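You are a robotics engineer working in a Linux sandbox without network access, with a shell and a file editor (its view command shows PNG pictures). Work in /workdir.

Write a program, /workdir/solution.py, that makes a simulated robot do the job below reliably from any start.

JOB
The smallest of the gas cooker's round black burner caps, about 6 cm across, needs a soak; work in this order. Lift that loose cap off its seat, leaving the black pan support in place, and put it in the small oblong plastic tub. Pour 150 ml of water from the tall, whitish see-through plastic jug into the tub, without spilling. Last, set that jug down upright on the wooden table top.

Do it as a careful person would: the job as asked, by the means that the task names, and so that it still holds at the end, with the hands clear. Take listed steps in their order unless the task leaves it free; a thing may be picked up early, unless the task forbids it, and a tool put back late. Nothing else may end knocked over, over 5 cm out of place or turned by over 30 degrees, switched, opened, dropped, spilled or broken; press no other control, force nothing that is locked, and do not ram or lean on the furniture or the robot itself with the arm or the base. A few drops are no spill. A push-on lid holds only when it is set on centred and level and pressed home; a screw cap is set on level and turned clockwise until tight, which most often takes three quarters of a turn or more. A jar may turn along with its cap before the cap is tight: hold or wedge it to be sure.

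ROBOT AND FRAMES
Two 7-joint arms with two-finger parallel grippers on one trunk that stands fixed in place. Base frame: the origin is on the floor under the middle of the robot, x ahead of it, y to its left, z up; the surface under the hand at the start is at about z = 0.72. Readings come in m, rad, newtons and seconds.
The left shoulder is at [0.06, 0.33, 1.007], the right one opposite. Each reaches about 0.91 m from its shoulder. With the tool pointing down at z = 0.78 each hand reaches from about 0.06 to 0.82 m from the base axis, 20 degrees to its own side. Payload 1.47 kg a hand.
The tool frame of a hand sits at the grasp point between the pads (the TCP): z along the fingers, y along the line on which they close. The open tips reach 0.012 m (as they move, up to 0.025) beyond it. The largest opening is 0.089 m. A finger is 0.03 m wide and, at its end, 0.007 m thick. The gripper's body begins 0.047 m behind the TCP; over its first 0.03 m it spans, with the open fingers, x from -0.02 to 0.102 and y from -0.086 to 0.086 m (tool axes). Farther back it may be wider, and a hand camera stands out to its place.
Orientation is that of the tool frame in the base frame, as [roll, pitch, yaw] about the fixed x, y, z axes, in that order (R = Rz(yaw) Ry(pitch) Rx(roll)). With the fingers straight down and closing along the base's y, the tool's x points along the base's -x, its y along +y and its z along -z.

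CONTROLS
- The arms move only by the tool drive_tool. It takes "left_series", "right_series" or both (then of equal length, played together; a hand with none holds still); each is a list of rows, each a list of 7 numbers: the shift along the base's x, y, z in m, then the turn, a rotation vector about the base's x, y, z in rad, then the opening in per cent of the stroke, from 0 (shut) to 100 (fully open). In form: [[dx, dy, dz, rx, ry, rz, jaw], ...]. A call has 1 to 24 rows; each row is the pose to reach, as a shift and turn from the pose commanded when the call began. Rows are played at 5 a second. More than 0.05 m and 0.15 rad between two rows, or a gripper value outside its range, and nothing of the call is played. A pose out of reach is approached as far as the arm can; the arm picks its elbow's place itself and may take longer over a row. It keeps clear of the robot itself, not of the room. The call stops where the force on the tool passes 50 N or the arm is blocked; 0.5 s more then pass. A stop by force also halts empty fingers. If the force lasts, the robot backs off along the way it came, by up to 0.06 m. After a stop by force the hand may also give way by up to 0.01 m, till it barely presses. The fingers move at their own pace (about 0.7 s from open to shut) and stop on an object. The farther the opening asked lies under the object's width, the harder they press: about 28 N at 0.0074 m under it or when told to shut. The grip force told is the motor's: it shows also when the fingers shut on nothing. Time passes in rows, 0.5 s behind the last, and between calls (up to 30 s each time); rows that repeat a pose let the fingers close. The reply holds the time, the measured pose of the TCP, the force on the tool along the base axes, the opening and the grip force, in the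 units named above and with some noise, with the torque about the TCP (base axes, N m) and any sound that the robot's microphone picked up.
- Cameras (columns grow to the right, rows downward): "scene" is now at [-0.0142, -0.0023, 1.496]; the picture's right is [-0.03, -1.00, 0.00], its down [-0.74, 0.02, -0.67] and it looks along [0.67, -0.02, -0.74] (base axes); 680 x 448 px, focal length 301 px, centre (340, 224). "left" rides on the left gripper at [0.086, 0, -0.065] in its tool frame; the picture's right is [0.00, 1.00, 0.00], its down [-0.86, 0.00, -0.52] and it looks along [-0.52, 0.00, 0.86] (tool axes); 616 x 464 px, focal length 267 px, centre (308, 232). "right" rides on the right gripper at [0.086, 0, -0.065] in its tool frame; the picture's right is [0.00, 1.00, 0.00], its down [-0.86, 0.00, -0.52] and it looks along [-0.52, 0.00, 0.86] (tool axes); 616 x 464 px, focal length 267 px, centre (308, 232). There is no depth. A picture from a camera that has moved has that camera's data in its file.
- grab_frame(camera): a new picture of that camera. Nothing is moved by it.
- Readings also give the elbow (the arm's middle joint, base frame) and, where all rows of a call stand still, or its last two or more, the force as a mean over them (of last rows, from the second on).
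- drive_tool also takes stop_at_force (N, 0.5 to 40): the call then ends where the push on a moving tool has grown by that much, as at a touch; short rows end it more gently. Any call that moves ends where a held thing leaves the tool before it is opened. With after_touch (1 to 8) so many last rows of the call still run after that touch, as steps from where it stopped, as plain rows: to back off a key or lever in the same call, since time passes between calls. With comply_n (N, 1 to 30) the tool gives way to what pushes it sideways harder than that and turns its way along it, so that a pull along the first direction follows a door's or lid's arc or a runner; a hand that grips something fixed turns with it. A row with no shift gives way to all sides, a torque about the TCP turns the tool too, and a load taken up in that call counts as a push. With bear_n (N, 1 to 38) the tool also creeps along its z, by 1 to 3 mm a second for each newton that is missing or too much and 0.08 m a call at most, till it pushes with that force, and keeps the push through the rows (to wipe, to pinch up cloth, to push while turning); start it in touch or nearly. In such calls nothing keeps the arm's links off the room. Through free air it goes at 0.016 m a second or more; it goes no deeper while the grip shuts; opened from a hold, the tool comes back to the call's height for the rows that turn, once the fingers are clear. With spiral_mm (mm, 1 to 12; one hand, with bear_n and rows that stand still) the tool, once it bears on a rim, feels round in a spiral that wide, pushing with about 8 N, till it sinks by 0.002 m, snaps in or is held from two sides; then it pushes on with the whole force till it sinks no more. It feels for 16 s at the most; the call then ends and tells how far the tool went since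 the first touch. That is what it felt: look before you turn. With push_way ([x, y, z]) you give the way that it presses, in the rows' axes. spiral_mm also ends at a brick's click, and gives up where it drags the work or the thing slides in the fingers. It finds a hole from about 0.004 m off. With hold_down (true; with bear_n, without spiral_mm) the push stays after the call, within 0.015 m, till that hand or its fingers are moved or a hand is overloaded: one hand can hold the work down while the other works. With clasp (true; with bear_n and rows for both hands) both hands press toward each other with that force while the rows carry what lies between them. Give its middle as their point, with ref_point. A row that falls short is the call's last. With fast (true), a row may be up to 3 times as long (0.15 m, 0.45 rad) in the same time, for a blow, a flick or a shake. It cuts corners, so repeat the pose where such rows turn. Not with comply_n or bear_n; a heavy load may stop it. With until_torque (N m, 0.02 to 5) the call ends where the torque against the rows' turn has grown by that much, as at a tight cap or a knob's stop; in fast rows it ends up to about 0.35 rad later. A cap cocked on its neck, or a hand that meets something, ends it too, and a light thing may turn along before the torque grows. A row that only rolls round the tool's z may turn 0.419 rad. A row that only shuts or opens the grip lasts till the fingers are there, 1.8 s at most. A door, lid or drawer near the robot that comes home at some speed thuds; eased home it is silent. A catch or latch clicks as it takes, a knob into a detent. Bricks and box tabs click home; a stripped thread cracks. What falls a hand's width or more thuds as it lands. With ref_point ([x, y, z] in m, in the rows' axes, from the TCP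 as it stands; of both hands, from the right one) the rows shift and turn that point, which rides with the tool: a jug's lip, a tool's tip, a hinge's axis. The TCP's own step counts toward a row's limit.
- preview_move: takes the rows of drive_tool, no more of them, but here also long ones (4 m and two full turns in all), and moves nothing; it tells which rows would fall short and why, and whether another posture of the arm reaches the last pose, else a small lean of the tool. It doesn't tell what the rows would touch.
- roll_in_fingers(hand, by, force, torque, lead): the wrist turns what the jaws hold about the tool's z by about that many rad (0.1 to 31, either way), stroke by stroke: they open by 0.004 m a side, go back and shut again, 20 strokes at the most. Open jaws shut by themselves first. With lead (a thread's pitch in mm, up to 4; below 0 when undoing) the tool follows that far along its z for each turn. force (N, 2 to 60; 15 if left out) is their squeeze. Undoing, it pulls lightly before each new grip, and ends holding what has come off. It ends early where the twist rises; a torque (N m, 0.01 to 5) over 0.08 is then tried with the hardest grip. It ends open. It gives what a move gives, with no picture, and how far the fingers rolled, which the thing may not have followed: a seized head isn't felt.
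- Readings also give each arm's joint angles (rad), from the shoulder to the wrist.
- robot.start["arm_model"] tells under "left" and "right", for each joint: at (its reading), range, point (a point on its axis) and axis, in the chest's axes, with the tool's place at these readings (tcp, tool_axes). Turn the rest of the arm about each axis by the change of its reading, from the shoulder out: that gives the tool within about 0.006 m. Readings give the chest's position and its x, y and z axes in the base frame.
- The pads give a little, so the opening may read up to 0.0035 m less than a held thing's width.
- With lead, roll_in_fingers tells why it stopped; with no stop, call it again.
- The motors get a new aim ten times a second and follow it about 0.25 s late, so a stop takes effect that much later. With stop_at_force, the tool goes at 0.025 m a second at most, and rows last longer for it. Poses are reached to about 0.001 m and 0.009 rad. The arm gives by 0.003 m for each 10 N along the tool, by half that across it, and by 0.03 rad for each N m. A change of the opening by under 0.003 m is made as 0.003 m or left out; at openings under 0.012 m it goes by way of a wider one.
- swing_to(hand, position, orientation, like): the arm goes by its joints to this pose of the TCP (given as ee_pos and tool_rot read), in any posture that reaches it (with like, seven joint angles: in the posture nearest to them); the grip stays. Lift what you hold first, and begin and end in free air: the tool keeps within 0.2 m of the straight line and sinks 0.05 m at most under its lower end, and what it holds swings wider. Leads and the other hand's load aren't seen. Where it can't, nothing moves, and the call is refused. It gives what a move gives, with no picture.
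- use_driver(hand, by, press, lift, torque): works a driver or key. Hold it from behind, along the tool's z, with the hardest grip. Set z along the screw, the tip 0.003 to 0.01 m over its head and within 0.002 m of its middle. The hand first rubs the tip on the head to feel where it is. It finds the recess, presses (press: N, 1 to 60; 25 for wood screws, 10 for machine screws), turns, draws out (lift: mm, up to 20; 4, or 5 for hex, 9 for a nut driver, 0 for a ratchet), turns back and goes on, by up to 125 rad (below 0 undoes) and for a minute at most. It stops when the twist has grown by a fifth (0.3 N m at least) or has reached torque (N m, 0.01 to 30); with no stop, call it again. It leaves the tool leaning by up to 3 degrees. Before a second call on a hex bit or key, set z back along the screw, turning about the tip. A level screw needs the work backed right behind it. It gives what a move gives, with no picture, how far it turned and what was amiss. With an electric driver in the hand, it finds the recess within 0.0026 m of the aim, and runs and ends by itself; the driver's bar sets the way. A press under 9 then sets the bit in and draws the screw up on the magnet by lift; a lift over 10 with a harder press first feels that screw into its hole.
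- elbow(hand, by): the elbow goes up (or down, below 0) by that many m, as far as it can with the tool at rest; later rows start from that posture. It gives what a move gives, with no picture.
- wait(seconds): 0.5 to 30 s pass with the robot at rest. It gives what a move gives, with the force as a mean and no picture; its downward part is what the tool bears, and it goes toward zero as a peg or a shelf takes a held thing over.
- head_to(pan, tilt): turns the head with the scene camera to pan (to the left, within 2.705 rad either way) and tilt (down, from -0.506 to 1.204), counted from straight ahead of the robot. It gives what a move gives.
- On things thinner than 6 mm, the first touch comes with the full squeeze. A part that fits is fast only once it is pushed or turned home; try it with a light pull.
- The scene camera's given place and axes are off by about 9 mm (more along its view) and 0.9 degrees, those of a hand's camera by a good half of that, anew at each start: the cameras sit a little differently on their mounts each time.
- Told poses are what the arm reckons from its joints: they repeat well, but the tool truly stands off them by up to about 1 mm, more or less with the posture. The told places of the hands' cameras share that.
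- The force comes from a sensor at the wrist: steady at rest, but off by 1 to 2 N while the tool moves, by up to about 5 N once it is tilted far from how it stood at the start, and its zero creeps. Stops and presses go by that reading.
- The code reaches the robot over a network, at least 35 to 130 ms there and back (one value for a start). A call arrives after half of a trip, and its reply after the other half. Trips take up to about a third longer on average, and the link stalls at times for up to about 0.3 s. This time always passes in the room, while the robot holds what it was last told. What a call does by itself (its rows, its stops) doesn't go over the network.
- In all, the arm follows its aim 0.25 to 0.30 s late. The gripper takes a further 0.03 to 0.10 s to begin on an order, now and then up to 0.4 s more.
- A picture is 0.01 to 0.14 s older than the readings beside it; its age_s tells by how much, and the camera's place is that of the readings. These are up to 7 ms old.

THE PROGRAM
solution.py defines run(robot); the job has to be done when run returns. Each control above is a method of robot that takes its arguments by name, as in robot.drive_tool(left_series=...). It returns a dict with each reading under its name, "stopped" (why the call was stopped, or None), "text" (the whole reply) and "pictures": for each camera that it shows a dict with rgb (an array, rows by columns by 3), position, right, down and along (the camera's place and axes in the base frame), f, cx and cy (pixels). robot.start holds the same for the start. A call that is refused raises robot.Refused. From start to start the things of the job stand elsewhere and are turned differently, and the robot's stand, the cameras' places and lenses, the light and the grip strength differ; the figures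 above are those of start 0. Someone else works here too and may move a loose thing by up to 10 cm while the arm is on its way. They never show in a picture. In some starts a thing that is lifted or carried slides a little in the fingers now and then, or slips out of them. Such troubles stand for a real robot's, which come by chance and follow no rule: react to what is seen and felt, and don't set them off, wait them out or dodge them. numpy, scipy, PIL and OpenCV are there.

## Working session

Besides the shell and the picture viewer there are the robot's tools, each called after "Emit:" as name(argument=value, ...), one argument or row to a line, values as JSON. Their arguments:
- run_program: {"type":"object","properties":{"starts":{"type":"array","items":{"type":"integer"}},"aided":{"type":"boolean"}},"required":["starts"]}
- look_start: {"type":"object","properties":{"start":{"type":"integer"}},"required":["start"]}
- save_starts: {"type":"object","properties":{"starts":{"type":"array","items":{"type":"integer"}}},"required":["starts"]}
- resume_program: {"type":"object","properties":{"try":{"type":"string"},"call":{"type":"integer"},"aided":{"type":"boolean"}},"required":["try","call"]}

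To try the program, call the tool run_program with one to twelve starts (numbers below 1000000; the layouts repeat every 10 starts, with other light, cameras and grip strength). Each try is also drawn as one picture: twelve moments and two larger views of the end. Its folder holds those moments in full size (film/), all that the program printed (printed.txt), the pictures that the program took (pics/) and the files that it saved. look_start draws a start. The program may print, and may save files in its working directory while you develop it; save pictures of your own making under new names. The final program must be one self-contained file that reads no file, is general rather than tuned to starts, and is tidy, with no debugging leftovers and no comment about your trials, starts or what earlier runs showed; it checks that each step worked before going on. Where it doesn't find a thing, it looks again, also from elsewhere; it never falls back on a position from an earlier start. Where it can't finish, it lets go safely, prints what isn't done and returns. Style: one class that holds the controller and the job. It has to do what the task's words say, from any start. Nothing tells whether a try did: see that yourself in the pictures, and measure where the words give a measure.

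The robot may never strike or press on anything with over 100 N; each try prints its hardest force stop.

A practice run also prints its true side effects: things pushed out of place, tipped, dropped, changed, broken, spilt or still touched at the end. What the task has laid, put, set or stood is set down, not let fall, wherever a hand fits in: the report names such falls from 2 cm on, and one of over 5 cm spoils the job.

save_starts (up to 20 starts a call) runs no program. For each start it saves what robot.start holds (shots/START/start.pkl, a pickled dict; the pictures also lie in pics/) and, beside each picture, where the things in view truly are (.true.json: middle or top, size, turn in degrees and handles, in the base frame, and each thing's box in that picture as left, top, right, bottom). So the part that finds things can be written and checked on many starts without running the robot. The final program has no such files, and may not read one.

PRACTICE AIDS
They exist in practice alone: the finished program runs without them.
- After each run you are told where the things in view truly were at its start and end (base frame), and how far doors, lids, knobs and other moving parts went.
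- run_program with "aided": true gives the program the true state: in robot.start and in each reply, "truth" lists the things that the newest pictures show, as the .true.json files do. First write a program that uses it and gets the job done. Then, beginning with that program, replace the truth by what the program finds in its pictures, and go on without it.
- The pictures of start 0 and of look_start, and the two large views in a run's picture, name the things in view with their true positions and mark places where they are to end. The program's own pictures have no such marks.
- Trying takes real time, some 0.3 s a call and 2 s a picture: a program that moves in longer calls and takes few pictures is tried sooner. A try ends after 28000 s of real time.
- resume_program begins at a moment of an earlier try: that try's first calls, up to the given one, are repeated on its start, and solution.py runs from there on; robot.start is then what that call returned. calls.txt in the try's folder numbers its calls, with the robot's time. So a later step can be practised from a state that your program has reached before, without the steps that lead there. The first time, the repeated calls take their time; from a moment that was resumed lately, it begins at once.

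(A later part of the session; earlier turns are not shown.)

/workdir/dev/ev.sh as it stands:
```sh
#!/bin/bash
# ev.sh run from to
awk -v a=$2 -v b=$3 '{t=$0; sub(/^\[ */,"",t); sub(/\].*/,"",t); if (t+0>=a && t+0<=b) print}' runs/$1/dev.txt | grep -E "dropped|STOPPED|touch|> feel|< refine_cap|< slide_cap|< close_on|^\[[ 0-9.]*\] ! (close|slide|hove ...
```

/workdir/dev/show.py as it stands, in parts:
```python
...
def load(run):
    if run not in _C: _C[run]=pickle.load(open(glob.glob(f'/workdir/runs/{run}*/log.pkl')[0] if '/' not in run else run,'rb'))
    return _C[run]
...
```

Emit:
run_program(
  starts=[110,111,113,114,115,117,118,119],
  aided=true,
)

```text
start 110: the program ran to its end; ended at 221 s after 151 calls; force stops 0; side effects: food tub was pushed out of place; burner cap front right is still touched; jug is still touched; picture: runs/024_start110/film.png
truly, at the start (base frame, m): small burner cap middle [0.701, -0.112, 0.83], turned 180.0 degrees; clear plastic tub middle [0.382, 0.004, 0.741], turned 163.0 degrees; plastic jug middle [0.62, 0.027, 0.937], turned -4.0 degrees; front left ring knob middle [0.567, 0.195, 0.767], turned to 0.0 degrees (shut 0.0, open 160.0); back left ring knob middle [0.567, 0.085, 0.767], turned to 0.0 degrees (shut 0.0, open 160.0); large burner cap middle [0.708, 0.151, 0.83], turned 180.0 degrees; back right ring knob middle [0.567, -0.05, 0.767], turned to 0.0 degrees (shut 0.0, open 160.0); front right ring knob middle [0.567, -0.16, 0.767], turned to 0.0 degrees (shut 0.0, open 160.0)
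truly, at the end (base frame, m): small burner cap middle [0.317, -0.077, 0.777], turned -23.0 degrees; clear plastic tub middle [0.452, 0.016, 0.741], turned -171.0 degrees; plastic jug middle [0.458, 0.501, 0.977], turned 12.0 degrees; back right ring knob middle [0.567, -0.05, 0.767], turned to 0.0 degrees (shut 0.0, open 160.0); back left ring knob middle [0.567, 0.085, 0.767], turned to 0.0 degrees (shut 0.0, open 160.0); milk jug middle [0.565, 0.635, 0.77], turned -80.0 degrees; front left ring knob middle [0.567, 0.195, 0.767], turned to 0.0 degrees (shut 0.0, open 160.0); bowl of boiled managu middle [0.655, 0.45, 0.76], turned 180.0 degrees; right table drawer middle [0.434, 0.48, 0.616], slid to -0.0 (shut 0.0, open 0.32); salt dish middle [0.685, 0.63, 0.743], turned 180.0 degrees
truly, parts that move: front left ring knob turns from 0 (shut) to 160 (open) degrees: 0 at the start, 0 to 0 on the way, 0 at the end; back left ring knob turns from 0 (shut) to 160 (open) degrees: 0 at the start, 0 to 0 on the way, 0 at the end; back right ring knob turns from 0 (shut) to 160 (open) degrees: 0 at the start, 0 to 0 on the way, 0 at the end; front right ring knob turns from 0 (shut) to 160 (open) degrees: 0 at the start, 0 to 0 on the way, 0 at the end; right table drawer slides from 0 (shut) to 320 (open) mm: -0 at the start, -0 to -0 on the way, -0 at the end
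[  57.8] < take_jug  END volume 389.57545718133713 opening 0.0156
[  72.5] END dropped rim [-0.211  0.19  -0.101] tub 0.022 tilt 0
[ 129.5] END dropped tub [-0.313  0.09  -0.097] tub -0.045 tilt 0
[ 178.5] END dropped rim [-0.336  0.033 -0.101] tub -0.013 tilt 0
[ 220.6] END real 361 s cpu 9 mem 168

start 111: the program ran to its end; ended at 279 s after 193 calls; force stops 0; side effects: food tub was pushed out of place; jug is still touched; small burner cap was let fall 5 cm into its place; picture: runs/024_start111/film.png
truly, at the start (base frame, m): small burner cap middle [0.701, -0.062, 0.83], turned 180.0 degrees; clear plastic tub middle [0.285, 0.04, 0.741], turned -142.0 degrees; plastic jug middle [0.62, 0.077, 0.937], turned -4.0 degrees; front left ring knob middle [0.567, 0.245, 0.767], turned to 0.0 degrees (shut 0.0, open 160.0); front right ring knob middle [0.567, -0.11, 0.767], turned to 0.0 degrees (shut 0.0, open 160.0); back left ring knob middle [0.567, 0.135, 0.767], turned to 0.0 degrees (shut 0.0, open 160.0); back right ring knob middle [0.567, 0.0, 0.767], turned to 0.0 degrees (shut 0.0, open 160.0); large burner cap middle [0.708, 0.201, 0.83], turned 180.0 degrees
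truly, at the end (base frame, m): small burner cap middle [0.352, -0.037, 0.729], turned 83.0 degrees; clear plastic tub middle [0.371, -0.058, 0.741], turned -142.0 degrees; plastic jug middle [0.458, 0.504, 0.976], turned 12.0 degrees; back right ring knob middle [0.567, 0.0, 0.767], turned to 0.0 degrees (shut 0.0, open 160.0); back left ring knob middle [0.567, 0.135, 0.767], turned to 0.0 degrees (shut 0.0, open 160.0); front left ring knob middle [0.567, 0.245, 0.767], turned to 0.0 degrees (shut 0.0, open 160.0); milk jug middle [0.565, 0.685, 0.77], turned -80.0 degrees; bowl of boiled managu middle [0.655, 0.5, 0.76], turned 180.0 degrees; right table drawer middle [0.434, 0.53, 0.616], slid to -0.0 (shut 0.0, open 0.32); large burner cap middle [0.708, 0.201, 0.83], turned 180.0 degrees
truly, parts that move: front left ring knob turns from 0 (shut) to 160 (open) degrees: 0 at the start, 0 to 0 on the way, 0 at the end; front right ring knob turns from 0 (shut) to 160 (open) degrees: 0 at the start, 0 to 0 on the way, 0 at the end; back left ring knob turns from 0 (shut) to 160 (open) degrees: 0 at the start, 0 to 0 on the way, 0 at the end; back right ring knob turns from 0 (shut) to 160 (open) degrees: 0 at the start, 0 to 0 on the way, 0 at the end; right table drawer slides from 0 (shut) to 320 (open) mm: -0 at the start, -0 to -0 on the way, -0 at the end
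[  36.7] STOPPED 30 drive_tool stopped in row 10 (right hand): the held thing left the tool; the commanded pose is now the measured one [0.0, -0.8, 0.
Trouble in regain: the right arm was stopped: stopped in row 10 (right hand): the held thing left the tool; the commanded pose is now the measured one
[  39.7] STOPPED 31 drive_tool stopped in row 1 (right hand): the held thing left the tool; the commanded pose is now the measured one [0.0, -1.0, 0.0
Trouble in regain: the right arm was stopped: stopped in row 1 (right hand): the held thing left the tool; the commanded pose is now the measured one
[  72.7] < take_jug  END volume 349.58174146458464 opening 0.0156
[ 133.7] END dropped rim [-0.434  0.124 -0.097] tub -0.054 tilt 180
Trouble in regain: the fingers met something beside the cap
Trouble in regain: the fingers met something beside the cap
Trouble in regain: the fingers met something beside the cap
Trouble in regain: the fingers met something beside the cap
[ 278.8] END cycle 1 False None
[ 278.8] END real 390 s cpu 12 mem 167

start 113: the program ran to its end; ended at 178 s after 137 calls; force stops 0; side effects: burner cap front right is still touched; picture: runs/024_start113/film.png
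truly, at the start (base frame, m): small burner cap middle [0.701, -0.062, 0.83], turned 180.0 degrees; clear plastic tub middle [0.366, 0.089, 0.741], turned -56.0 degrees; plastic jug middle [0.62, 0.077, 0.937], turned -4.0 degrees; front left ring knob middle [0.567, 0.245, 0.767], turned to 0.0 degrees (shut 0.0, open 160.0); back left ring knob middle [0.567, 0.135, 0.767], turned to 0.0 degrees (shut 0.0, open 160.0); front right ring knob middle [0.567, -0.11, 0.767], turned to 0.0 degrees (shut 0.0, open 160.0)
truly, at the end (base frame, m): small burner cap middle [0.322, 0.179, 0.779], turned 159.0 degrees; clear plastic tub middle [0.406, 0.071, 0.741], turned -51.0 degrees; plastic jug middle [0.62, 0.077, 0.937], turned -4.0 degrees; back left ring knob middle [0.567, 0.135, 0.767], turned to 0.0 degrees (shut 0.0, open 160.0); front left ring knob middle [0.567, 0.245, 0.767], turned to 0.0 degrees (shut 0.0, open 160.0); back right ring knob middle [0.567, 0.0, 0.767], turned to 0.0 degrees (shut 0.0, open 160.0); front right ring knob middle [0.567, -0.11, 0.767], turned to 0.0 degrees (shut 0.0, open 160.0); milk jug middle [0.565, 0.685, 0.77], turned -80.0 degrees; large burner cap middle [0.708, 0.201, 0.83], turned 180.0 degrees; bowl of boiled managu middle [0.655, 0.5, 0.76], turned 180.0 degrees; right table drawer middle [0.434, 0.53, 0.616], slid to -0.0 (shut 0.0, open 0.32)
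truly, parts that move: front left ring knob turns from 0 (shut) to 160 (open) degrees: 0 at the start, 0 to 0 on the way, 0 at the end; back left ring knob turns from 0 (shut) to 160 (open) degrees: 0 at the start, 0 to 0 on the way, 0 at the end; front right ring knob turns from 0 (shut) to 160 (open) degrees: 0 at the start, 0 to 0 on the way, 0 at the end; right table drawer slides from 0 (shut) to 320 (open) mm: -0 at the start, -0 to -0 on the way, -0 at the end; back right ring knob turns from 0 (shut) to 160 (open) degrees: 0 at the start, 0 to 0 on the way, 0 at the end
[  46.1] END dropped rim [-0.403 -0.007 -0.101] tub 0.055 tilt 0
[  80.4] END dropped tub [-0.344  0.117 -0.097] tub -0.040 tilt 0
[ 133.2] END dropped rim [-0.361  0.199 -0.097] tub -0.003 tilt 9
[ 177.7] END real 234 s cpu 9 mem 167

start 114: the program ran to its end; ended at 208 s after 129 calls; force stops 0; side effects: jug is still touched; small burner cap was let fall 4 cm into its place; picture: runs/024_start114/film.png
truly, at the start (base frame, m): small burner cap middle [0.701, -0.062, 0.83], turned 180.0 degrees; clear plastic tub middle [0.468, 0.169, 0.741], turned 161.0 degrees; plastic jug middle [0.62, 0.077, 0.937], turned -4.0 degrees; front right ring knob middle [0.567, -0.11, 0.767], turned to 0.0 degrees (shut 0.0, open 160.0); back right ring knob middle [0.567, 0.0, 0.767], turned to 0.0 degrees (shut 0.0, open 160.0)
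truly, at the end (base frame, m): small burner cap middle [0.448, 0.2, 0.752], turned 77.0 degrees; clear plastic tub middle [0.489, 0.137, 0.741], turned 156.0 degrees; plastic jug middle [0.458, 0.499, 0.977], turned 12.0 degrees; back left ring knob middle [0.567, 0.135, 0.767], turned to 0.1 degrees (shut 0.0, open 160.0); front left ring knob middle [0.567, 0.245, 0.767], turned to 0.0 degrees (shut 0.0, open 160.0); back right ring knob middle [0.567, 0.0, 0.767], turned to 0.0 degrees (shut 0.0, open 160.0); front right ring knob middle [0.567, -0.11, 0.767], turned to 0.0 degrees (shut 0.0, open 160.0); milk jug middle [0.565, 0.685, 0.77], turned -80.0 degrees; pan support middle [0.841, 0.205, 0.828], turned 180.0 degrees; bowl of boiled managu middle [0.655, 0.5, 0.76], turned 180.0 degrees; right table drawer middle [0.434, 0.53, 0.616], slid to -0.0 (shut 0.0, open 0.32); pan support middle [0.841, -0.056, 0.828], turned -180.0 degrees
truly, parts that move: front right ring knob turns from 0 (shut) to 160 (open) degrees: 0 at the start, 0 to 0 on the way, 0 at the end; back right ring knob turns from 0 (shut) to 160 (open) degrees: 0 at the start, 0 to 0 on the way, 0 at the end; front left ring knob turns from 0 (shut) to 160 (open) degrees: 0 at the start, 0 to 0 on the way, 0 at the end; right table drawer slides from 0 (shut) to 320 (open) mm: -0 at the start, -0 to -0 on the way, -0 at the end; back left ring knob turns from 0 (shut) to 160 (open) degrees: 0 at the start, 0 to 0.1 on the way, 0.1 at the end
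[  61.2] < take_jug  END volume 410.557337879142 opening 0.0161
[  76.1] END dropped rim [-0.254  0.283 -0.08 ] tub -0.027 tilt 48
Trouble in regain: the hand camera does not show the cap
Trouble in regain: the hand camera does not show the cap
Trouble in regain: the hand camera does not show the cap
Trouble in regain: the hand camera does not show the cap
[ 207.9] END cycle 1 False None
[ 207.9] END real 324 s cpu 8 mem 167

start 115: the program ran to its end; ended at 200 s after 148 calls; force stops 0; side effects: burner cap front right is still touched; picture: runs/024_start115/film.png
truly, at the start (base frame, m): small burner cap middle [0.701, -0.062, 0.83], turned 180.0 degrees; clear plastic tub middle [0.273, -0.133, 0.741], turned -26.0 degrees; plastic jug middle [0.62, 0.077, 0.937], turned -4.0 degrees; front right ring knob middle [0.567, -0.11, 0.767], turned to 0.0 degrees (shut 0.0, open 160.0); back left ring knob middle [0.567, 0.135, 0.767], turned to 0.0 degrees (shut 0.0, open 160.0)
truly, at the end (base frame, m): small burner cap middle [0.253, -0.154, 0.778], turned -67.0 degrees; clear plastic tub middle [0.245, -0.172, 0.741], turned -28.0 degrees; plastic jug middle [0.62, 0.077, 0.937], turned -4.0 degrees; front right ring knob middle [0.567, -0.11, 0.767], turned to 0.0 degrees (shut 0.0, open 160.0); back right ring knob middle [0.567, 0.0, 0.767], turned to 0.0 degrees (shut 0.0, open 160.0); milk jug middle [0.565, 0.685, 0.77], turned -80.0 degrees; bowl of boiled managu middle [0.655, 0.5, 0.76], turned 180.0 degrees; front left ring knob middle [0.567, 0.245, 0.767], turned to 0.0 degrees (shut 0.0, open 160.0); right table drawer middle [0.434, 0.53, 0.616], slid to -0.0 (shut 0.0, open 0.32); back left ring knob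 middle [0.567, 0.135, 0.767], turned to 0.0 degrees (shut 0.0, open 160.0)
truly, parts that move: front right ring knob turns from 0 (shut) to 160 (open) degrees: 0 at the start, 0 to 0 on the way, 0 at the end; back left ring knob turns from 0 (shut) to 160 (open) degrees: 0 at the start, 0 to 0 on the way, 0 at the end; front left ring knob turns from 0 (shut) to 160 (open) degrees: 0 at the start, 0 to 0 on the way, 0 at the end; right table drawer slides from 0 (shut) to 320 (open) mm: -0 at the start, -0 to -0 on the way, -0 at the end; back right ring knob turns from 0 (shut) to 160 (open) degrees: 0 at the start, 0 to 0 on the way, 0 at the end
[  49.4] END dropped rim [-0.37  -0.069 -0.101] tub -0.011 tilt 0
[  81.7] END dropped rim [-0.445 -0.009 -0.097] tub -0.039 tilt 0
[ 127.1] END dropped tub [-0.437 -0.033 -0.097] tub -0.032 tilt 0
Trouble in regain: the fingers met something beside the cap
[ 199.6] END real 244 s cpu 9 mem 167

start 117: the program ran to its end; ended at 223 s after 147 calls; force stops 0; side effects: burner cap front right is still touched; jug is still touched; picture: runs/024_start117/film.png
truly, at the start (base frame, m): small burner cap middle [0.701, -0.112, 0.83], turned 180.0 degrees; clear plastic tub middle [0.477, 0.024, 0.741], turned -122.0 degrees; plastic jug middle [0.62, 0.027, 0.937], turned -4.0 degrees; front left ring knob middle [0.567, 0.195, 0.767], turned to 0.0 degrees (shut 0.0, open 160.0); back left ring knob middle [0.567, 0.085, 0.767], turned to 0.0 degrees (shut 0.0, open 160.0); large burner cap middle [0.708, 0.151, 0.83], turned -180.0 degrees; back right ring knob middle [0.567, -0.05, 0.767], turned to 0.0 degrees (shut 0.0, open 160.0)
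truly, at the end (base frame, m): small burner cap middle [0.489, 0.029, 0.778], turned 27.0 degrees; clear plastic tub middle [0.478, 0.025, 0.741], turned -121.0 degrees; plastic jug middle [0.458, 0.501, 0.977], turned 12.0 degrees; back left ring knob middle [0.567, 0.085, 0.767], turned to 0.0 degrees (shut 0.0, open 160.0); back right ring knob middle [0.567, -0.05, 0.767], turned to 0.0 degrees (shut 0.0, open 160.0); front left ring knob middle [0.567, 0.195, 0.767], turned to 0.0 degrees (shut 0.0, open 160.0); front right ring knob middle [0.567, -0.16, 0.767], turned to 0.0 degrees (shut 0.0, open 160.0); large burner cap middle [0.708, 0.151, 0.83], turned -180.0 degrees; milk jug middle [0.565, 0.635, 0.77], turned -80.0 degrees; pan support middle [0.841, 0.155, 0.828], turned 180.0 degrees; pan support middle [0.841, -0.105, 0.828], turned -180.0 degrees; bowl of boiled managu middle [0.655, 0.45, 0.76], turned 180.0 degrees; right table drawer middle [0.434, 0.48, 0.616], slid to -0.0 (shut 0.0, open 0.32); salt dish middle [0.685, 0.63, 0.743], turned 180.0 degrees
truly, parts that move: front left ring knob turns from 0 (shut) to 160 (open) degrees: 0 at the start, 0 to 0 on the way, 0 at the end; back left ring knob turns from 0 (shut) to 160 (open) degrees: 0 at the start, 0 to 0 on the way, 0 at the end; back right ring knob turns from 0 (shut) to 160 (open) degrees: 0 at the start, 0 to 0 on the way, 0 at the end; right table drawer slides from 0 (shut) to 320 (open) mm: -0 at the start, -0 to -0 on the way, -0 at the end; front right ring knob turns from 0 (shut) to 160 (open) degrees: 0 at the start, 0 to 0 on the way, 0 at the end
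[  60.4] < take_jug  END volume 417.57163827651704 opening 0.0155
[  76.1] END dropped rim [-0.2    0.216 -0.101] tub 0.023 tilt 0
[ 136.9] END dropped rim [-0.359  0.107 -0.101] tub 0.032 tilt 0
[ 187.9] END dropped tub [-0.212  0.139 -0.097] tub -0.049 tilt 0
[ 222.9] END real 327 s cpu 8 mem 168

start 118: the program ran to its end; ended at 273 s after 189 calls; force stops 0; side effects: food tub was pushed out of place; jug is still touched; small burner cap was let fall 5 cm into its place; picture: runs/024_start118/film.png
truly, at the start (base frame, m): small burner cap middle [0.701, -0.062, 0.83], turned 180.0 degrees; clear plastic tub middle [0.378, -0.048, 0.741], turned 116.0 degrees; plastic jug middle [0.62, 0.077, 0.937], turned -4.0 degrees; back left ring knob middle [0.567, 0.135, 0.767], turned to 0.0 degrees (shut 0.0, open 160.0); back right ring knob middle [0.567, 0.0, 0.767], turned to 0.0 degrees (shut 0.0, open 160.0); front left ring knob middle [0.567, 0.245, 0.767], turned to 0.0 degrees (shut 0.0, open 160.0); front right ring knob middle [0.567, -0.11, 0.767], turned to 0.0 degrees (shut 0.0, open 160.0); large burner cap middle [0.708, 0.201, 0.83], turned 180.0 degrees
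truly, at the end (base frame, m): small burner cap middle [0.288, -0.084, 0.729], turned -17.0 degrees; clear plastic tub middle [0.26, -0.082, 0.741], turned 100.0 degrees; plastic jug middle [0.458, 0.501, 0.98], turned 13.0 degrees; back right ring knob middle [0.567, 0.0, 0.767], turned to 0.0 degrees (shut 0.0, open 160.0); back left ring knob middle [0.567, 0.135, 0.767], turned to 0.0 degrees (shut 0.0, open 160.0); milk jug middle [0.565, 0.685, 0.77], turned -80.0 degrees; bowl of boiled managu middle [0.655, 0.5, 0.76], turned 180.0 degrees; front left ring knob middle [0.567, 0.245, 0.767], turned to 0.0 degrees (shut 0.0, open 160.0); right table drawer middle [0.434, 0.53, 0.616], slid to -0.0 (shut 0.0, open 0.32)
truly, parts that move: back left ring knob turns from 0 (shut) to 160 (open) degrees: 0 at the start, 0 to 0 on the way, 0 at the end; back right ring knob turns from 0 (shut) to 160 (open) degrees: 0 at the start, 0 to 0 on the way, 0 at the end; front left ring knob turns from 0 (shut) to 160 (open) degrees: 0 at the start, 0 to 0 on the way, 0 at the end; front right ring knob turns from 0 (shut) to 160 (open) degrees: 0 at the start, 0 to 0 on the way, 0 at the end; right table drawer slides from 0 (shut) to 320 (open) mm: -0 at the start, -0 to -0 on the way, -0 at the end
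[  49.5] END dropped rim [-0.255  0.063 -0.101] tub -0.004 tilt 0
[  81.1] < take_jug  END volume 309.90143748111234 opening 0.0156
[ 131.4] END dropped tub [-0.303 -0.035 -0.097] tub -0.049 tilt 0
Trouble in regain: the fingers met something beside the cap
Trouble in regain: the fingers met something beside the cap
Trouble in regain: the fingers met something beside the cap
Trouble in regain: the fingers met something beside the cap
[ 273.1] END cycle 2 False None
[ 273.1] END real 399 s cpu 11 mem 167

start 119: the program ran to its end; ended at 321 s after 210 calls; force stops 0; side effects: food tub was pushed out of place; jug is still touched; picture: runs/024_start119/film.png
truly, at the start (base frame, m): small burner cap middle [0.701, -0.112, 0.83], turned 180.0 degrees; clear plastic tub middle [0.493, 0.039, 0.741], turned 177.0 degrees; plastic jug middle [0.62, 0.027, 0.937], turned -4.0 degrees; back left ring knob middle [0.567, 0.085, 0.767], turned to 0.0 degrees (shut 0.0, open 160.0); front left ring knob middle [0.567, 0.195, 0.767], turned to 0.0 degrees (shut 0.0, open 160.0); front right ring knob middle [0.567, -0.16, 0.767], turned to 0.0 degrees (shut 0.0, open 160.0); back right ring knob middle [0.567, -0.05, 0.767], turned to 0.0 degrees (shut 0.0, open 160.0); large burner cap middle [0.708, 0.151, 0.83], turned -180.0 degrees
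truly, at the end (base frame, m): small burner cap middle [0.462, -0.02, 0.729], turned 18.0 degrees; clear plastic tub middle [0.454, -0.056, 0.741], turned -171.0 degrees; plastic jug middle [0.457, 0.5, 0.976], turned 11.0 degrees; back right ring knob middle [0.567, -0.05, 0.767], turned to 0.0 degrees (shut 0.0, open 160.0); back left ring knob middle [0.567, 0.085, 0.767], turned to 0.0 degrees (shut 0.0, open 160.0); front right ring knob middle [0.567, -0.16, 0.767], turned to 0.0 degrees (shut 0.0, open 160.0); front left ring knob middle [0.567, 0.195, 0.767], turned to 0.0 degrees (shut 0.0, open 160.0); large burner cap middle [0.708, 0.151, 0.83], turned -180.0 degrees; milk jug middle [0.565, 0.635, 0.77], turned -80.0 degrees; pan support middle [0.841, -0.105, 0.828], turned -180.0 degrees; bowl of boiled managu middle [0.655, 0.45, 0.76], turned 180.0 degrees; pan support middle [0.841, 0.156, 0.828], turned 180.0 degrees; right table drawer middle [0.434, 0.48, 0.616], slid to -0.0 (shut 0.0, open 0.32); salt dish middle [0.685, 0.63, 0.743], turned 180.0 degrees
truly, parts that move: back left ring knob turns from 0 (shut) to 160 (open) degrees: 0 at the start, 0 to 0 on the way, 0 at the end; front left ring knob turns from 0 (shut) to 160 (open) degrees: 0 at the start, 0 to 0 on the way, 0 at the end; front right ring knob turns from 0 (shut) to 160 (open) degrees: 0 at the start, 0 to 0 on the way, 0 at the end; back right ring knob turns from 0 (shut) to 160 (open) degrees: 0 at the start, 0 to 0 on the way, 0 at the end; right table drawer slides from 0 (shut) to 320 (open) mm: -0 at the start, -0 to -0 on the way, -0 at the end
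[  58.3] < take_jug  END volume 403.546723974763 opening 0.0156
[  72.5] END dropped tub [-0.228  0.139 -0.096] tub -0.038 tilt 0
[ 108.0] END dropped rim [-0.207  0.089 -0.098] tub -0.031 tilt 5
[ 161.0] END dropped rim [-0.222  0.255 -0.096] tub -0.040 tilt 0
Trouble in regain: the fingers met something beside the cap
Trouble in regain: the fingers met something beside the cap
Trouble in regain: the fingers met something beside the cap
Trouble in regain: the fingers met something beside the cap
[ 320.5] END cycle 3 False None
[ 320.5] END real 494 s cpu 12 mem 168
```

```bash
cd /workdir; dev/ev.sh 024_start118 130 273 | head -50; echo; dev/ev.sh 024_start115 126 200 | head -40
```

```text
[ 131.4] END dropped tub [-0.303 -0.035 -0.097] tub -0.049 tilt 0
[ 138.2] < find_tub True (0.3677 -0.0911 0.7200 y101.5 t-0.0) cap [ 0.398 -0.097  0.729] y-17.0 t0 tub [ 0.369 -0.094  0.741] y100.0 t0 jug [0.458 0.501 0.98 ] y13.0 t8
[ 146.2] < refine_cap  (0.3981 -0.0959 0.7251 ) cap [ 0.398 -0.097  0.729] y-17.0 t0 tool [ 0.39   -0.1396  0.8298]
[ 147.8] < refine_cap  (0.3982 -0.0964 0.7248 ) cap [ 0.398 -0.097  0.729] y-17.0 t0 tool [ 0.3976 -0.0967  0.831 ]
[ 150.7] > feel call 107 right (0.3982 -0.0964 0.7401 y-30.0 t-180.0)
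[ 153.7] touch 109  row 8 (right hand): the [1.9, -1.5, -7.8] [-0.1, 0.3, 0.4]
[ 160.4] < slide_cap  (0.3677 -0.0911 0.7230 ) cap [ 0.369 -0.091  0.729] y-17.0 t0 tool [ 0.3671 -0.0914  0.8284]
[ 163.0] < refine_cap  (0.3690 -0.0903 0.7260 ) cap [ 0.369 -0.091  0.729] y-17.0 t0 tool [ 0.3679 -0.0915  0.7859]
[ 164.3] > feel call 115 right (0.3690 -0.0903 0.7310 y-100.0 t-180.0)
[ 164.3] touch 116  row 6 (right hand): the [2.1, -1.7, -8.0] [-0.1, -0.1, 0.0]
[ 167.7] ! close_on_cap RuntimeError('the fingers met something beside the cap') 
[ 175.2] < find_tub False (0.3413 -0.0886 0.7200 y100.5 t-0.0) cap [ 0.37  -0.091  0.729] y-17.0 t0 tub [ 0.341 -0.088  0.741] y100.0 t0 jug [0.458 0.501 0.981] y13.0 t8
[ 181.4] < refine_cap  (0.3706 -0.0896 0.7263 ) cap [ 0.37  -0.091  0.729] y-17.0 t0 tool [ 0.3592 -0.1348  0.8303]
[ 183.1] < refine_cap  (0.3701 -0.0902 0.7246 ) cap [ 0.37  -0.091  0.729] y-17.0 t0 tool [ 0.3709 -0.0901  0.8308]
[ 185.9] > feel call 131 right (0.3701 -0.0902 0.7398 y-130.0 t-180.0)
[ 188.9] touch 133  row 8 (right hand): the [2.1, -1.6, -8.3] [0.4, -0.7, 1.1]
[ 195.5] < slide_cap  (0.3413 -0.0886 0.7230 ) cap [ 0.343 -0.089  0.729] y-17.0 t0 tool [ 0.3412 -0.089   0.8286]
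[ 197.7] < refine_cap  (0.3430 -0.0885 0.7260 ) cap [ 0.343 -0.089  0.729] y-17.0 t0 tool [ 0.3415 -0.0895  0.7862]
[ 199.0] > feel call 139 right (0.3430 -0.0885 0.7310 y-90.0 t-180.0)
[ 199.0] touch 140  row 5 (right hand): the [2.2, -1.5, -8.1] [-0.3, 0.0, 0.7]
[ 202.2] ! close_on_cap RuntimeError('the fingers met something beside the cap') 
[ 210.3] < find_tub False (0.3142 -0.0866 0.7200 y100.5 t-0.0) cap [ 0.343 -0.089  0.729] y-17.0 t0 tub [ 0.314 -0.087  0.741] y100.0 t0 jug [0.458 0.501 0.98 ] y13.0 t8
[ 216.3] < refine_cap  (0.3438 -0.0884 0.7255 ) cap [ 0.343 -0.089  0.729] y-17.0 t0 tool [ 0.3342 -0.1348  0.8299]
[ 218.0] < refine_cap  (0.3437 -0.0885 0.7249 ) cap [ 0.343 -0.089  0.729] y-17.0 t0 tool [ 0.3445 -0.0883  0.8315]
[ 220.8] > feel call 155 right (0.3437 -0.0885 0.7402 y-160.0 t-180.0)
[ 223.8] touch 157  row 8 (right hand): the [1.8, -1.4, -8.0] [-0.4, -0.7, 1.0]
[ 230.5] < slide_cap  (0.3142 -0.0866 0.7230 ) cap [ 0.316 -0.086  0.729] y-17.0 t0 tool [ 0.3145 -0.0866  0.8299]
[ 233.1] < refine_cap  (0.3158 -0.0848 0.7257 ) cap [ 0.316 -0.086  0.729] y-17.0 t0 tool [ 0.3134 -0.0866  0.786 ]
[ 234.3] > feel call 163 right (0.3158 -0.0848 0.7310 y-90.0 t-180.0)
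[ 234.3] touch 164  row 5 (right hand): the [2.0, -1.4, -8.1] [-0.5, -0.1, 0.2]
[ 237.6] ! close_on_cap RuntimeError('the fingers met something beside the cap') 
[ 245.7] < find_tub False (0.2865 -0.0850 0.7200 y100.7 t-0.0) cap [ 0.316 -0.086  0.729] y-17.0 t0 tub [ 0.287 -0.083  0.741] y100.0 t0 jug [0.458 0.501 0.98 ] y13.0 t8
[ 251.7] < refine_cap  (0.3172 -0.0857 0.7269 ) cap [ 0.316 -0.086  0.729] y-17.0 t0 tool [ 0.3045 -0.1293  0.8306]
[ 253.3] < refine_cap  (0.3162 -0.0856 0.7246 ) cap [ 0.316 -0.086  0.729] y-17.0 t0 tool [ 0.3174 -0.0863  0.8305]
[ 256.1] > feel call 179 right (0.3162 -0.0856 0.7399 y-180.0 t-180.0)
[ 259.1] touch 181  row 8 (right hand): the [1.7, -1.7, -8.3] [-0.3, 0.0, 1.3]
[ 265.7] < slide_cap  (0.2865 -0.0850 0.7230 ) cap [ 0.287 -0.084  0.729] y-17.0 t0 tool [ 0.2865 -0.0851  0.8294]
[ 268.5] < refine_cap  (0.2876 -0.0834 0.7259 ) cap [ 0.287 -0.084  0.729] y-17.0 t0 tool [ 0.2858 -0.0845  0.7858]
[ 269.8] > feel call 187 right (0.2876 -0.0834 0.7310 y-90.0 t-180.0)
[ 269.8] touch 188  row 6 (right hand): the [1.9, -1.6, -8.1] [-0.2, -0.1, 1.5]

[ 127.1] END dropped tub [-0.437 -0.033 -0.097] tub -0.032 tilt 0
[ 133.7] < find_tub False (0.2554 -0.1286 0.7200 y153.3 t-0.0) cap [ 0.265 -0.096  0.729] y-65.0 t0 tub [ 0.255 -0.123  0.741] y-27.0 t0 jug [0.62  0.077 0.937] y-4.0 t0
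[ 139.8] < refine_cap  (0.2666 -0.0961 0.7260 ) cap [ 0.265 -0.096  0.729] y-65.0 t0 tool [ 0.2538 -0.1454  0.83  ]
[ 141.5] < refine_cap  (0.2652 -0.0959 0.7236 ) cap [ 0.265 -0.096  0.729] y-65.0 t0 tool [ 0.2672 -0.0962  0.8312]
[ 144.4] > feel call 112 right (0.2652 -0.0959 0.7388 y170.0 t-180.0)
[ 147.4] touch 114  row 9 (right hand): the [-4.2, 0.5, -2.5] [-0.1, -0.7, 2.1]
[ 154.7] < slide_cap  (0.2554 -0.1286 0.7230 ) cap [ 0.258 -0.127  0.729] y-66.0 t0 tool [ 0.2547 -0.1281  0.8299]
[ 155.9] < refine_cap  (0.2589 -0.1265 0.7252 ) cap [ 0.258 -0.127  0.729] y-66.0 t0 tool [ 0.2557 -0.1289  0.7857]
[ 157.2] > feel call 119 right (0.2589 -0.1265 0.7310 y170.0 t-180.0)
[ 157.2] touch 120  row 6 (right hand): the [-4.6, 0.4, -2.6] [0.2, -0.3, 0.2]
[ 160.7] ! close_on_cap RuntimeError('the fingers met something beside the cap') 
[ 166.9] < find_tub False (0.2494 -0.1553 0.7200 y152.9 t-0.0) cap [ 0.259 -0.125  0.729] y-66.0 t0 tub [ 0.248 -0.151  0.741] y-27.0 t0 jug [0.62  0.077 0.937] y-4.0 t0
[ 172.9] < refine_cap  (0.2604 -0.1248 0.7259 ) cap [ 0.259 -0.125  0.729] y-66.0 t0 tool [ 0.2497 -0.1692  0.8306]
[ 174.6] < refine_cap  (0.2593 -0.1248 0.7237 ) cap [ 0.259 -0.125  0.729] y-66.0 t0 tool [ 0.2603 -0.125   0.8307]
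[ 177.5] > feel call 136 right (0.2593 -0.1248 0.7390 y170.0 t-180.0)
[ 180.6] touch 138  row 8 (right hand): the [-4.0, 0.6, -2.5] [-0.2, -0.1, 1.8]
[ 187.4] < slide_cap  (0.2494 -0.1553 0.7230 ) cap [ 0.251 -0.154  0.729] y-66.0 t0 tool [ 0.2487 -0.1556  0.8295]
[ 188.7] < refine_cap  (0.2518 -0.1544 0.7253 ) cap [ 0.251 -0.154  0.729] y-66.0 t0 tool [ 0.2497 -0.1545  0.7856]
[ 190.0] > feel call 143 right (0.2518 -0.1544 0.7310 y170.0 t-180.0)
[ 190.0] touch 144  row 16 (right hand): th [-4.1, 0.8, -2.4] [-0.4, -0.6, 1.9]
[ 196.5] > feel call 146 right (0.2524 -0.1543 0.7605 y170.0 t179.9)
[ 199.6] < close_on_cap  (0.2518 -0.1544 0.7253 ) cap [ 0.253 -0.154  0.778] y-67.0 t0 tool [ 0.252  -0.1541  0.7932]
```

```bash
cd /workdir; dev/ev.sh 024_start114 74 125 | head -20; cat dev/show.py; python3 - <<'E'
import pickle
L=pickle.load(open('runs/024_start114/log.pkl','rb'))
for i,v in enumerate(L['views']): print(i,v['id'],round(v['clock'],1), end=' | ')
E
```

```text
[  76.1] END dropped rim [-0.254  0.283 -0.08 ] tub -0.027 tilt 48
[  88.1] < find_tub False (0.4888 0.1390 0.7200 y153.2 t-0.0) cap [0.444 0.223 0.743] y8.0 t44 tub [0.49  0.143 0.741] y153.0 t0 jug [0.458 0.499 0.977] y12.0 t9
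[ 100.3] < refine_cap  (0.4422 0.2182 0.7371 ) cap [0.444 0.223 0.743] y8.0 t44 tool [0.4353 0.185  0.8292]
[ 101.9] < refine_cap  (0.4418 0.2196 0.7391 ) cap [0.444 0.223 0.743] y8.0 t44 tool [0.4421 0.2182 0.8316]
[ 104.8] > feel call 73 right (0.4358 0.2226 0.7543 y0.0 t-180.0)
[ 107.5] touch 75  row 5 (right hand): the [0.1, 0.1, -5.6] [0.0, 0.3, 0.1]
[ 116.8] < slide_cap  (0.3918 0.2596 0.7200 ) cap [0.443 0.225 0.742] y7.0 t42 tool [0.386  0.263  0.8277]
[ 120.0] < refine_cap  (0.4416 0.2253 0.7360 ) cap [0.443 0.225 0.742] y7.0 t42 tool [0.3921 0.2589 0.7857]
[ 123.4] < refine_cap  (0.4404 0.2214 0.7384 ) cap [0.443 0.225 0.742] y7.0 t42 tool [0.4414 0.2249 0.8304]
# show.py out cols scale run:viewid[:crop] ... ; draws the fitted outlines on logged views
from dv import *; import core; from core import *
_C={}
def load(run):
    if run not in _C: _C[run]=pickle.load(open(glob.glob(f'/workdir/runs/{run}*/log.pkl')[0] if '/' not in run else run,'rb'))
    return _C[run]
def lg(run):
    a,b=run.split('s'); f=f'/workdir/runs/{int(a):03d}_start{b}/log.pkl'; return load(f)
def getview(L,vid):
    v=dict([v for v in L['views'] if v['id']==vid][0]); raw=cv2.imdecode(v['jpg'],1)[...,::-1]
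    rgb=cv2.GaussianBlur(raw.astype(np.float32),(0,0),.7); v.update(raw=raw,rgb=rgb,red=rgb[...,0].copy(),blue=rgb[...,2].copy(),clear=cv2.imdecode(v['clear'],0).astype(np.float32)/255)
    return v
def toolof(st,h): return pose(st[h+'_ee_pos'],Rotation.from_euler('xyz',st[h+'_tool_rot']).as_matrix())
SH=dict(cap=CAP,tub=TUB,jug=JUG)
def overlay(L,vid,sc=1,crop=False):
    v=getview(L,vid); im=cv2.resize(np.ascontiguousarray(v['raw'][...,::-1]),None,fx=sc,fy=sc,interpolation=cv2.INTER_CUBIC if sc>1 else cv2.INTER_AREA)
    m=cv2.resize(v['clear'],im.shape[1::-1],interpolation=cv2.INTER_NEAREST).astype(np.uint8)
    cv2.drawContours(im,cv2.findContours(m,cv2.RETR_LIST,cv2.CHAIN_APPROX_NONE)[0],-1,(255,0,255),1)
    for e in L['events']:
        if e[0]=='fit' and vid in e[2]:
            sh=SH.get(e[1]); vv=v
            if sh is None:
                h=v['camera']; sh=dict(parts=finger_boxes(min(v['state'][h+'_opening'],STROKE),FINGER)); vv=dict(v,pose=np.linalg.inv(toolof(v['state'],h))@v['pose'])
            p,n=outline(vv,sh,e[3][0],5/sc)
            for q in (project(vv,moved(e[3][0],p))+.5)*sc-.5:
                if abs(q).max()<5000: cv2.circle(im,tuple(int(x*8) for x in q),7,(0,255,0),-1,cv2.LINE_AA,3)
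        if e[0]=='water' and vid==e[1] and e[3] is not None:
            jug=e[2]; lv=np.arange(.004,.17,.0001); l=np.interp(e[3],[water(tilt_of(jug),0,x) for x in lv],lv)
            a=np.linspace(0,2*np.pi,60); up=jug[2,:3]; z=l-(jug_radius(l)-.0043)*(up[0]*np.cos(a)+up[1]*np.sin(a))/up[2]; r=jug_radius(z)-.0043
            for q in (project(v,moved(jug,np.c_[r*np.cos(a),r*np.sin(a),z]))+.5)*sc-.5: cv2.circle(im,tuple(int(x*8) for x in q),7,(0,0,255),-1,cv2.LINE_AA,3)
    return im
if __name__=='__main__':
    out,cols,sc=sys.argv[1],int(sys.argv[2]),float(sys.argv[3]); ims=[];labs=[]
    for a in sys.argv[4:]:
        run,ids=a.split(':'); L=lg(run); al=[v['id'] for v in L['views']]
        for k in ids.split(','):
            if '-' in k: lo,hi=map(int,k.split('-')); sel=[i for i in al if lo<=int(i.split('_')[0])<=hi]
            elif k in('left','right','scene'): sel=[i for i in al if i.endswith(k)]
            elif k=='water': sel=[e[1] for e in L['events'] if e[0]=='water']
            else: sel=[i for i in al if i.split('_')[0]==k]
            for i in sel: ims.append(overlay(L,i,sc)); labs.append(run+' '+i)
    sheet(out,ims,cols,labs)
0 0_left 0.0 | 1 0_right 0.0 | 2 5_left 7.2 | 3 9_right 17.3 | 4 10_scene 17.3 | 5 11_left 17.3 | 6 12_right 17.3 | 7 14_scene 19.8 | 8 15_scene 19.8 | 9 16_scene 19.8 | 10 17_right 19.8 | 11 18_scene 19.8 | 12 19_scene 19.8 | 13 22_right 25.9 | 14 24_right 28.0 | 15 32_scene 42.8 | 16 33_scene 42.8 | 17 35_left 45.5 | 18 37_left 47.7 | 19 39_left 49.3 | 20 46_left 61.2 | 21 47_left 61.2 | 22 55_scene 76.1 | 23 56_right 76.1 | 24 61_scene 88.1 | 25 62_right 88.1 | 26 64_scene 89.5 | 27 69_right 100.3 | 28 71_right 101.9 | 29 81_right 120.0 | 30 84_right 123.4 | 31 92_right 137.0 | 32 97_scene 149.0 | 33 98_right 149.0 | 34 100_scene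 150.3 | 35 105_right 161.1 | 36 109_scene 172.2 | 37 110_right 172.2 | 38 112_scene 173.5 | 39 117_right 184.5 | 40 121_scene 195.6 | 41 122_right 195.6 | 42 124_scene 196.9 | 43 129_right 207.9 | 
```

```bash
cd /workdir; dev/ev.sh 024_start114 123 210 | head -20; PYTHONPATH=dev python3 dev/show.py dev/m.png 3 0.7 24s114:64,69,71,92,100,105
```

```text
[ 123.4] < refine_cap  (0.4404 0.2214 0.7384 ) cap [0.443 0.225 0.742] y7.0 t42 tool [0.4414 0.2249 0.8304]
[ 126.5] > feel call 86 right (0.4194 0.2334 0.7536 y0.0 t-180.0)
[ 129.1] touch 88  row 9 (right hand): the [0.2, 0.1, -5.6] [0.3, 0.2, -0.2]
[ 135.9] < slide_cap  (0.4469 0.1921 0.7200 ) cap [0.448 0.2   0.752] y77.0 t91 tool [0.4258 0.2041 0.8264]
[ 137.0] ! refine_cap RuntimeError('the hand camera does not show the cap') 
[ 149.0] < find_tub True (0.4888 0.1390 0.7200 y153.2 t-0.0) cap [0.448 0.2   0.752] y77.0 t91 tub [0.489 0.137 0.741] y156.0 t0 jug [0.458 0.499 0.977] y12.0 t9
[ 161.1] ! refine_cap RuntimeError('the hand camera does not show the cap') 
[ 161.1] ! approach_cap RuntimeError('the hand camera does not show the cap') 
[ 172.2] < find_tub True (0.4888 0.1390 0.7200 y153.2 t-0.0) cap [0.448 0.2   0.752] y77.0 t91 tub [0.489 0.137 0.741] y156.0 t0 jug [0.458 0.499 0.977] y12.0 t9
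[ 184.5] ! refine_cap RuntimeError('the hand camera does not show the cap') 
[ 184.5] ! approach_cap RuntimeError('the hand camera does not show the cap') 
[ 195.6] < find_tub True (0.4888 0.1390 0.7200 y153.2 t-0.0) cap [0.448 0.2   0.752] y77.0 t91 tub [0.489 0.137 0.741] y156.0 t0 jug [0.458 0.499 0.977] y12.0 t9
[ 207.9] ! refine_cap RuntimeError('the hand camera does not show the cap') 
[ 207.9] ! approach_cap RuntimeError('the hand camera does not show the cap') Traceback (most recent call last):
  File "/workdir/dev/show.py", line 2, in <module>
    from dv import *; import core; from core import *
    ^^^^^^^^^^^^^^^^
  File "/workdir/dev/dv.py", line 2, in <module>
    import json, glob, pickle, numpy as np, cv2
ModuleNotFoundError: No module named 'cv2'
```

View /workdir/dev/m.png

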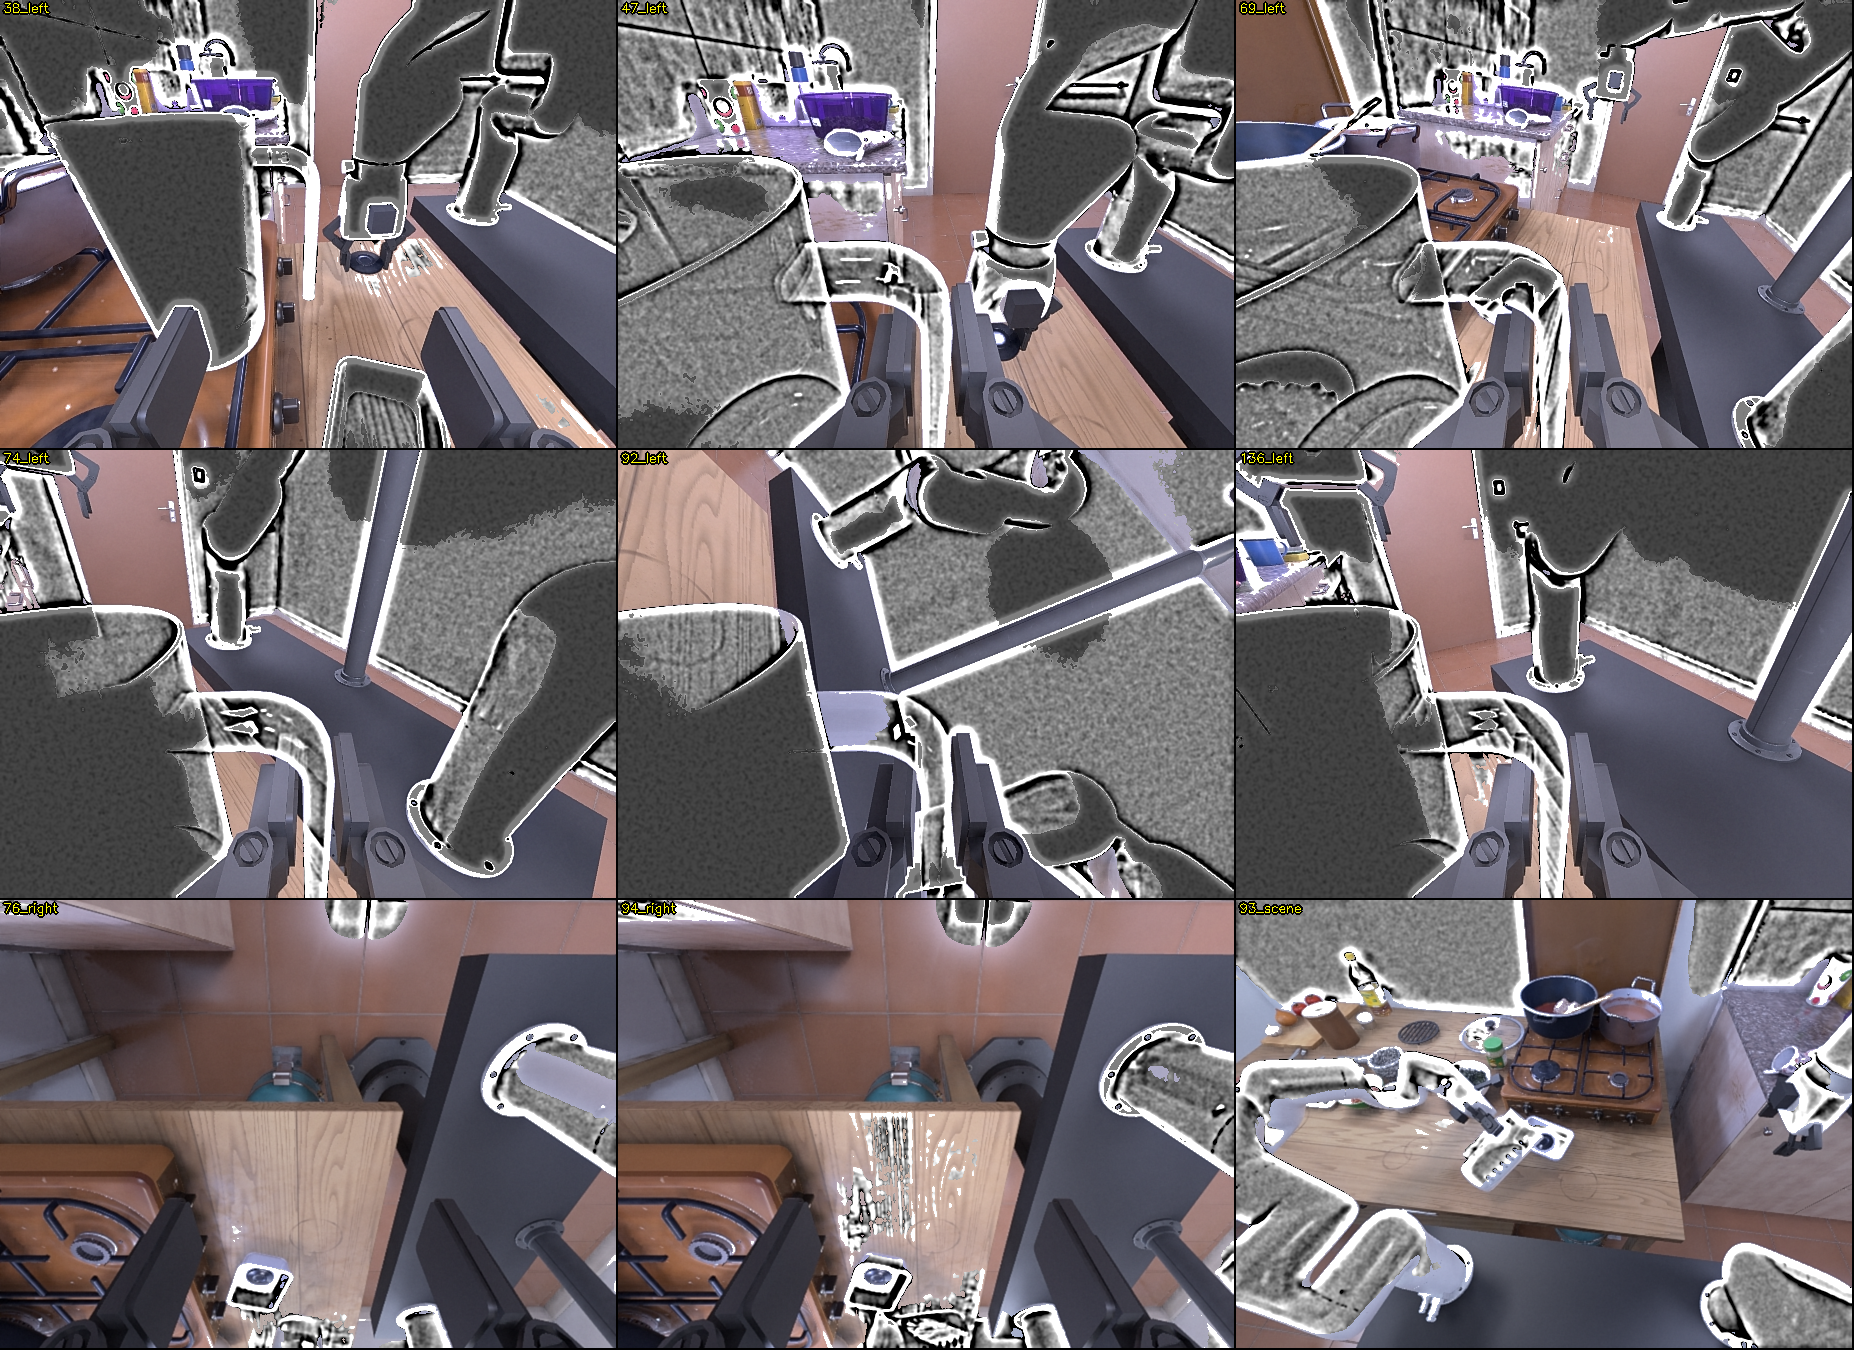

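```bash
cd /workdir; python3 dev/show.py dev/m.png 3 0.7 24s114:64,69,71,92,100,105
```

```text
(no output)
```

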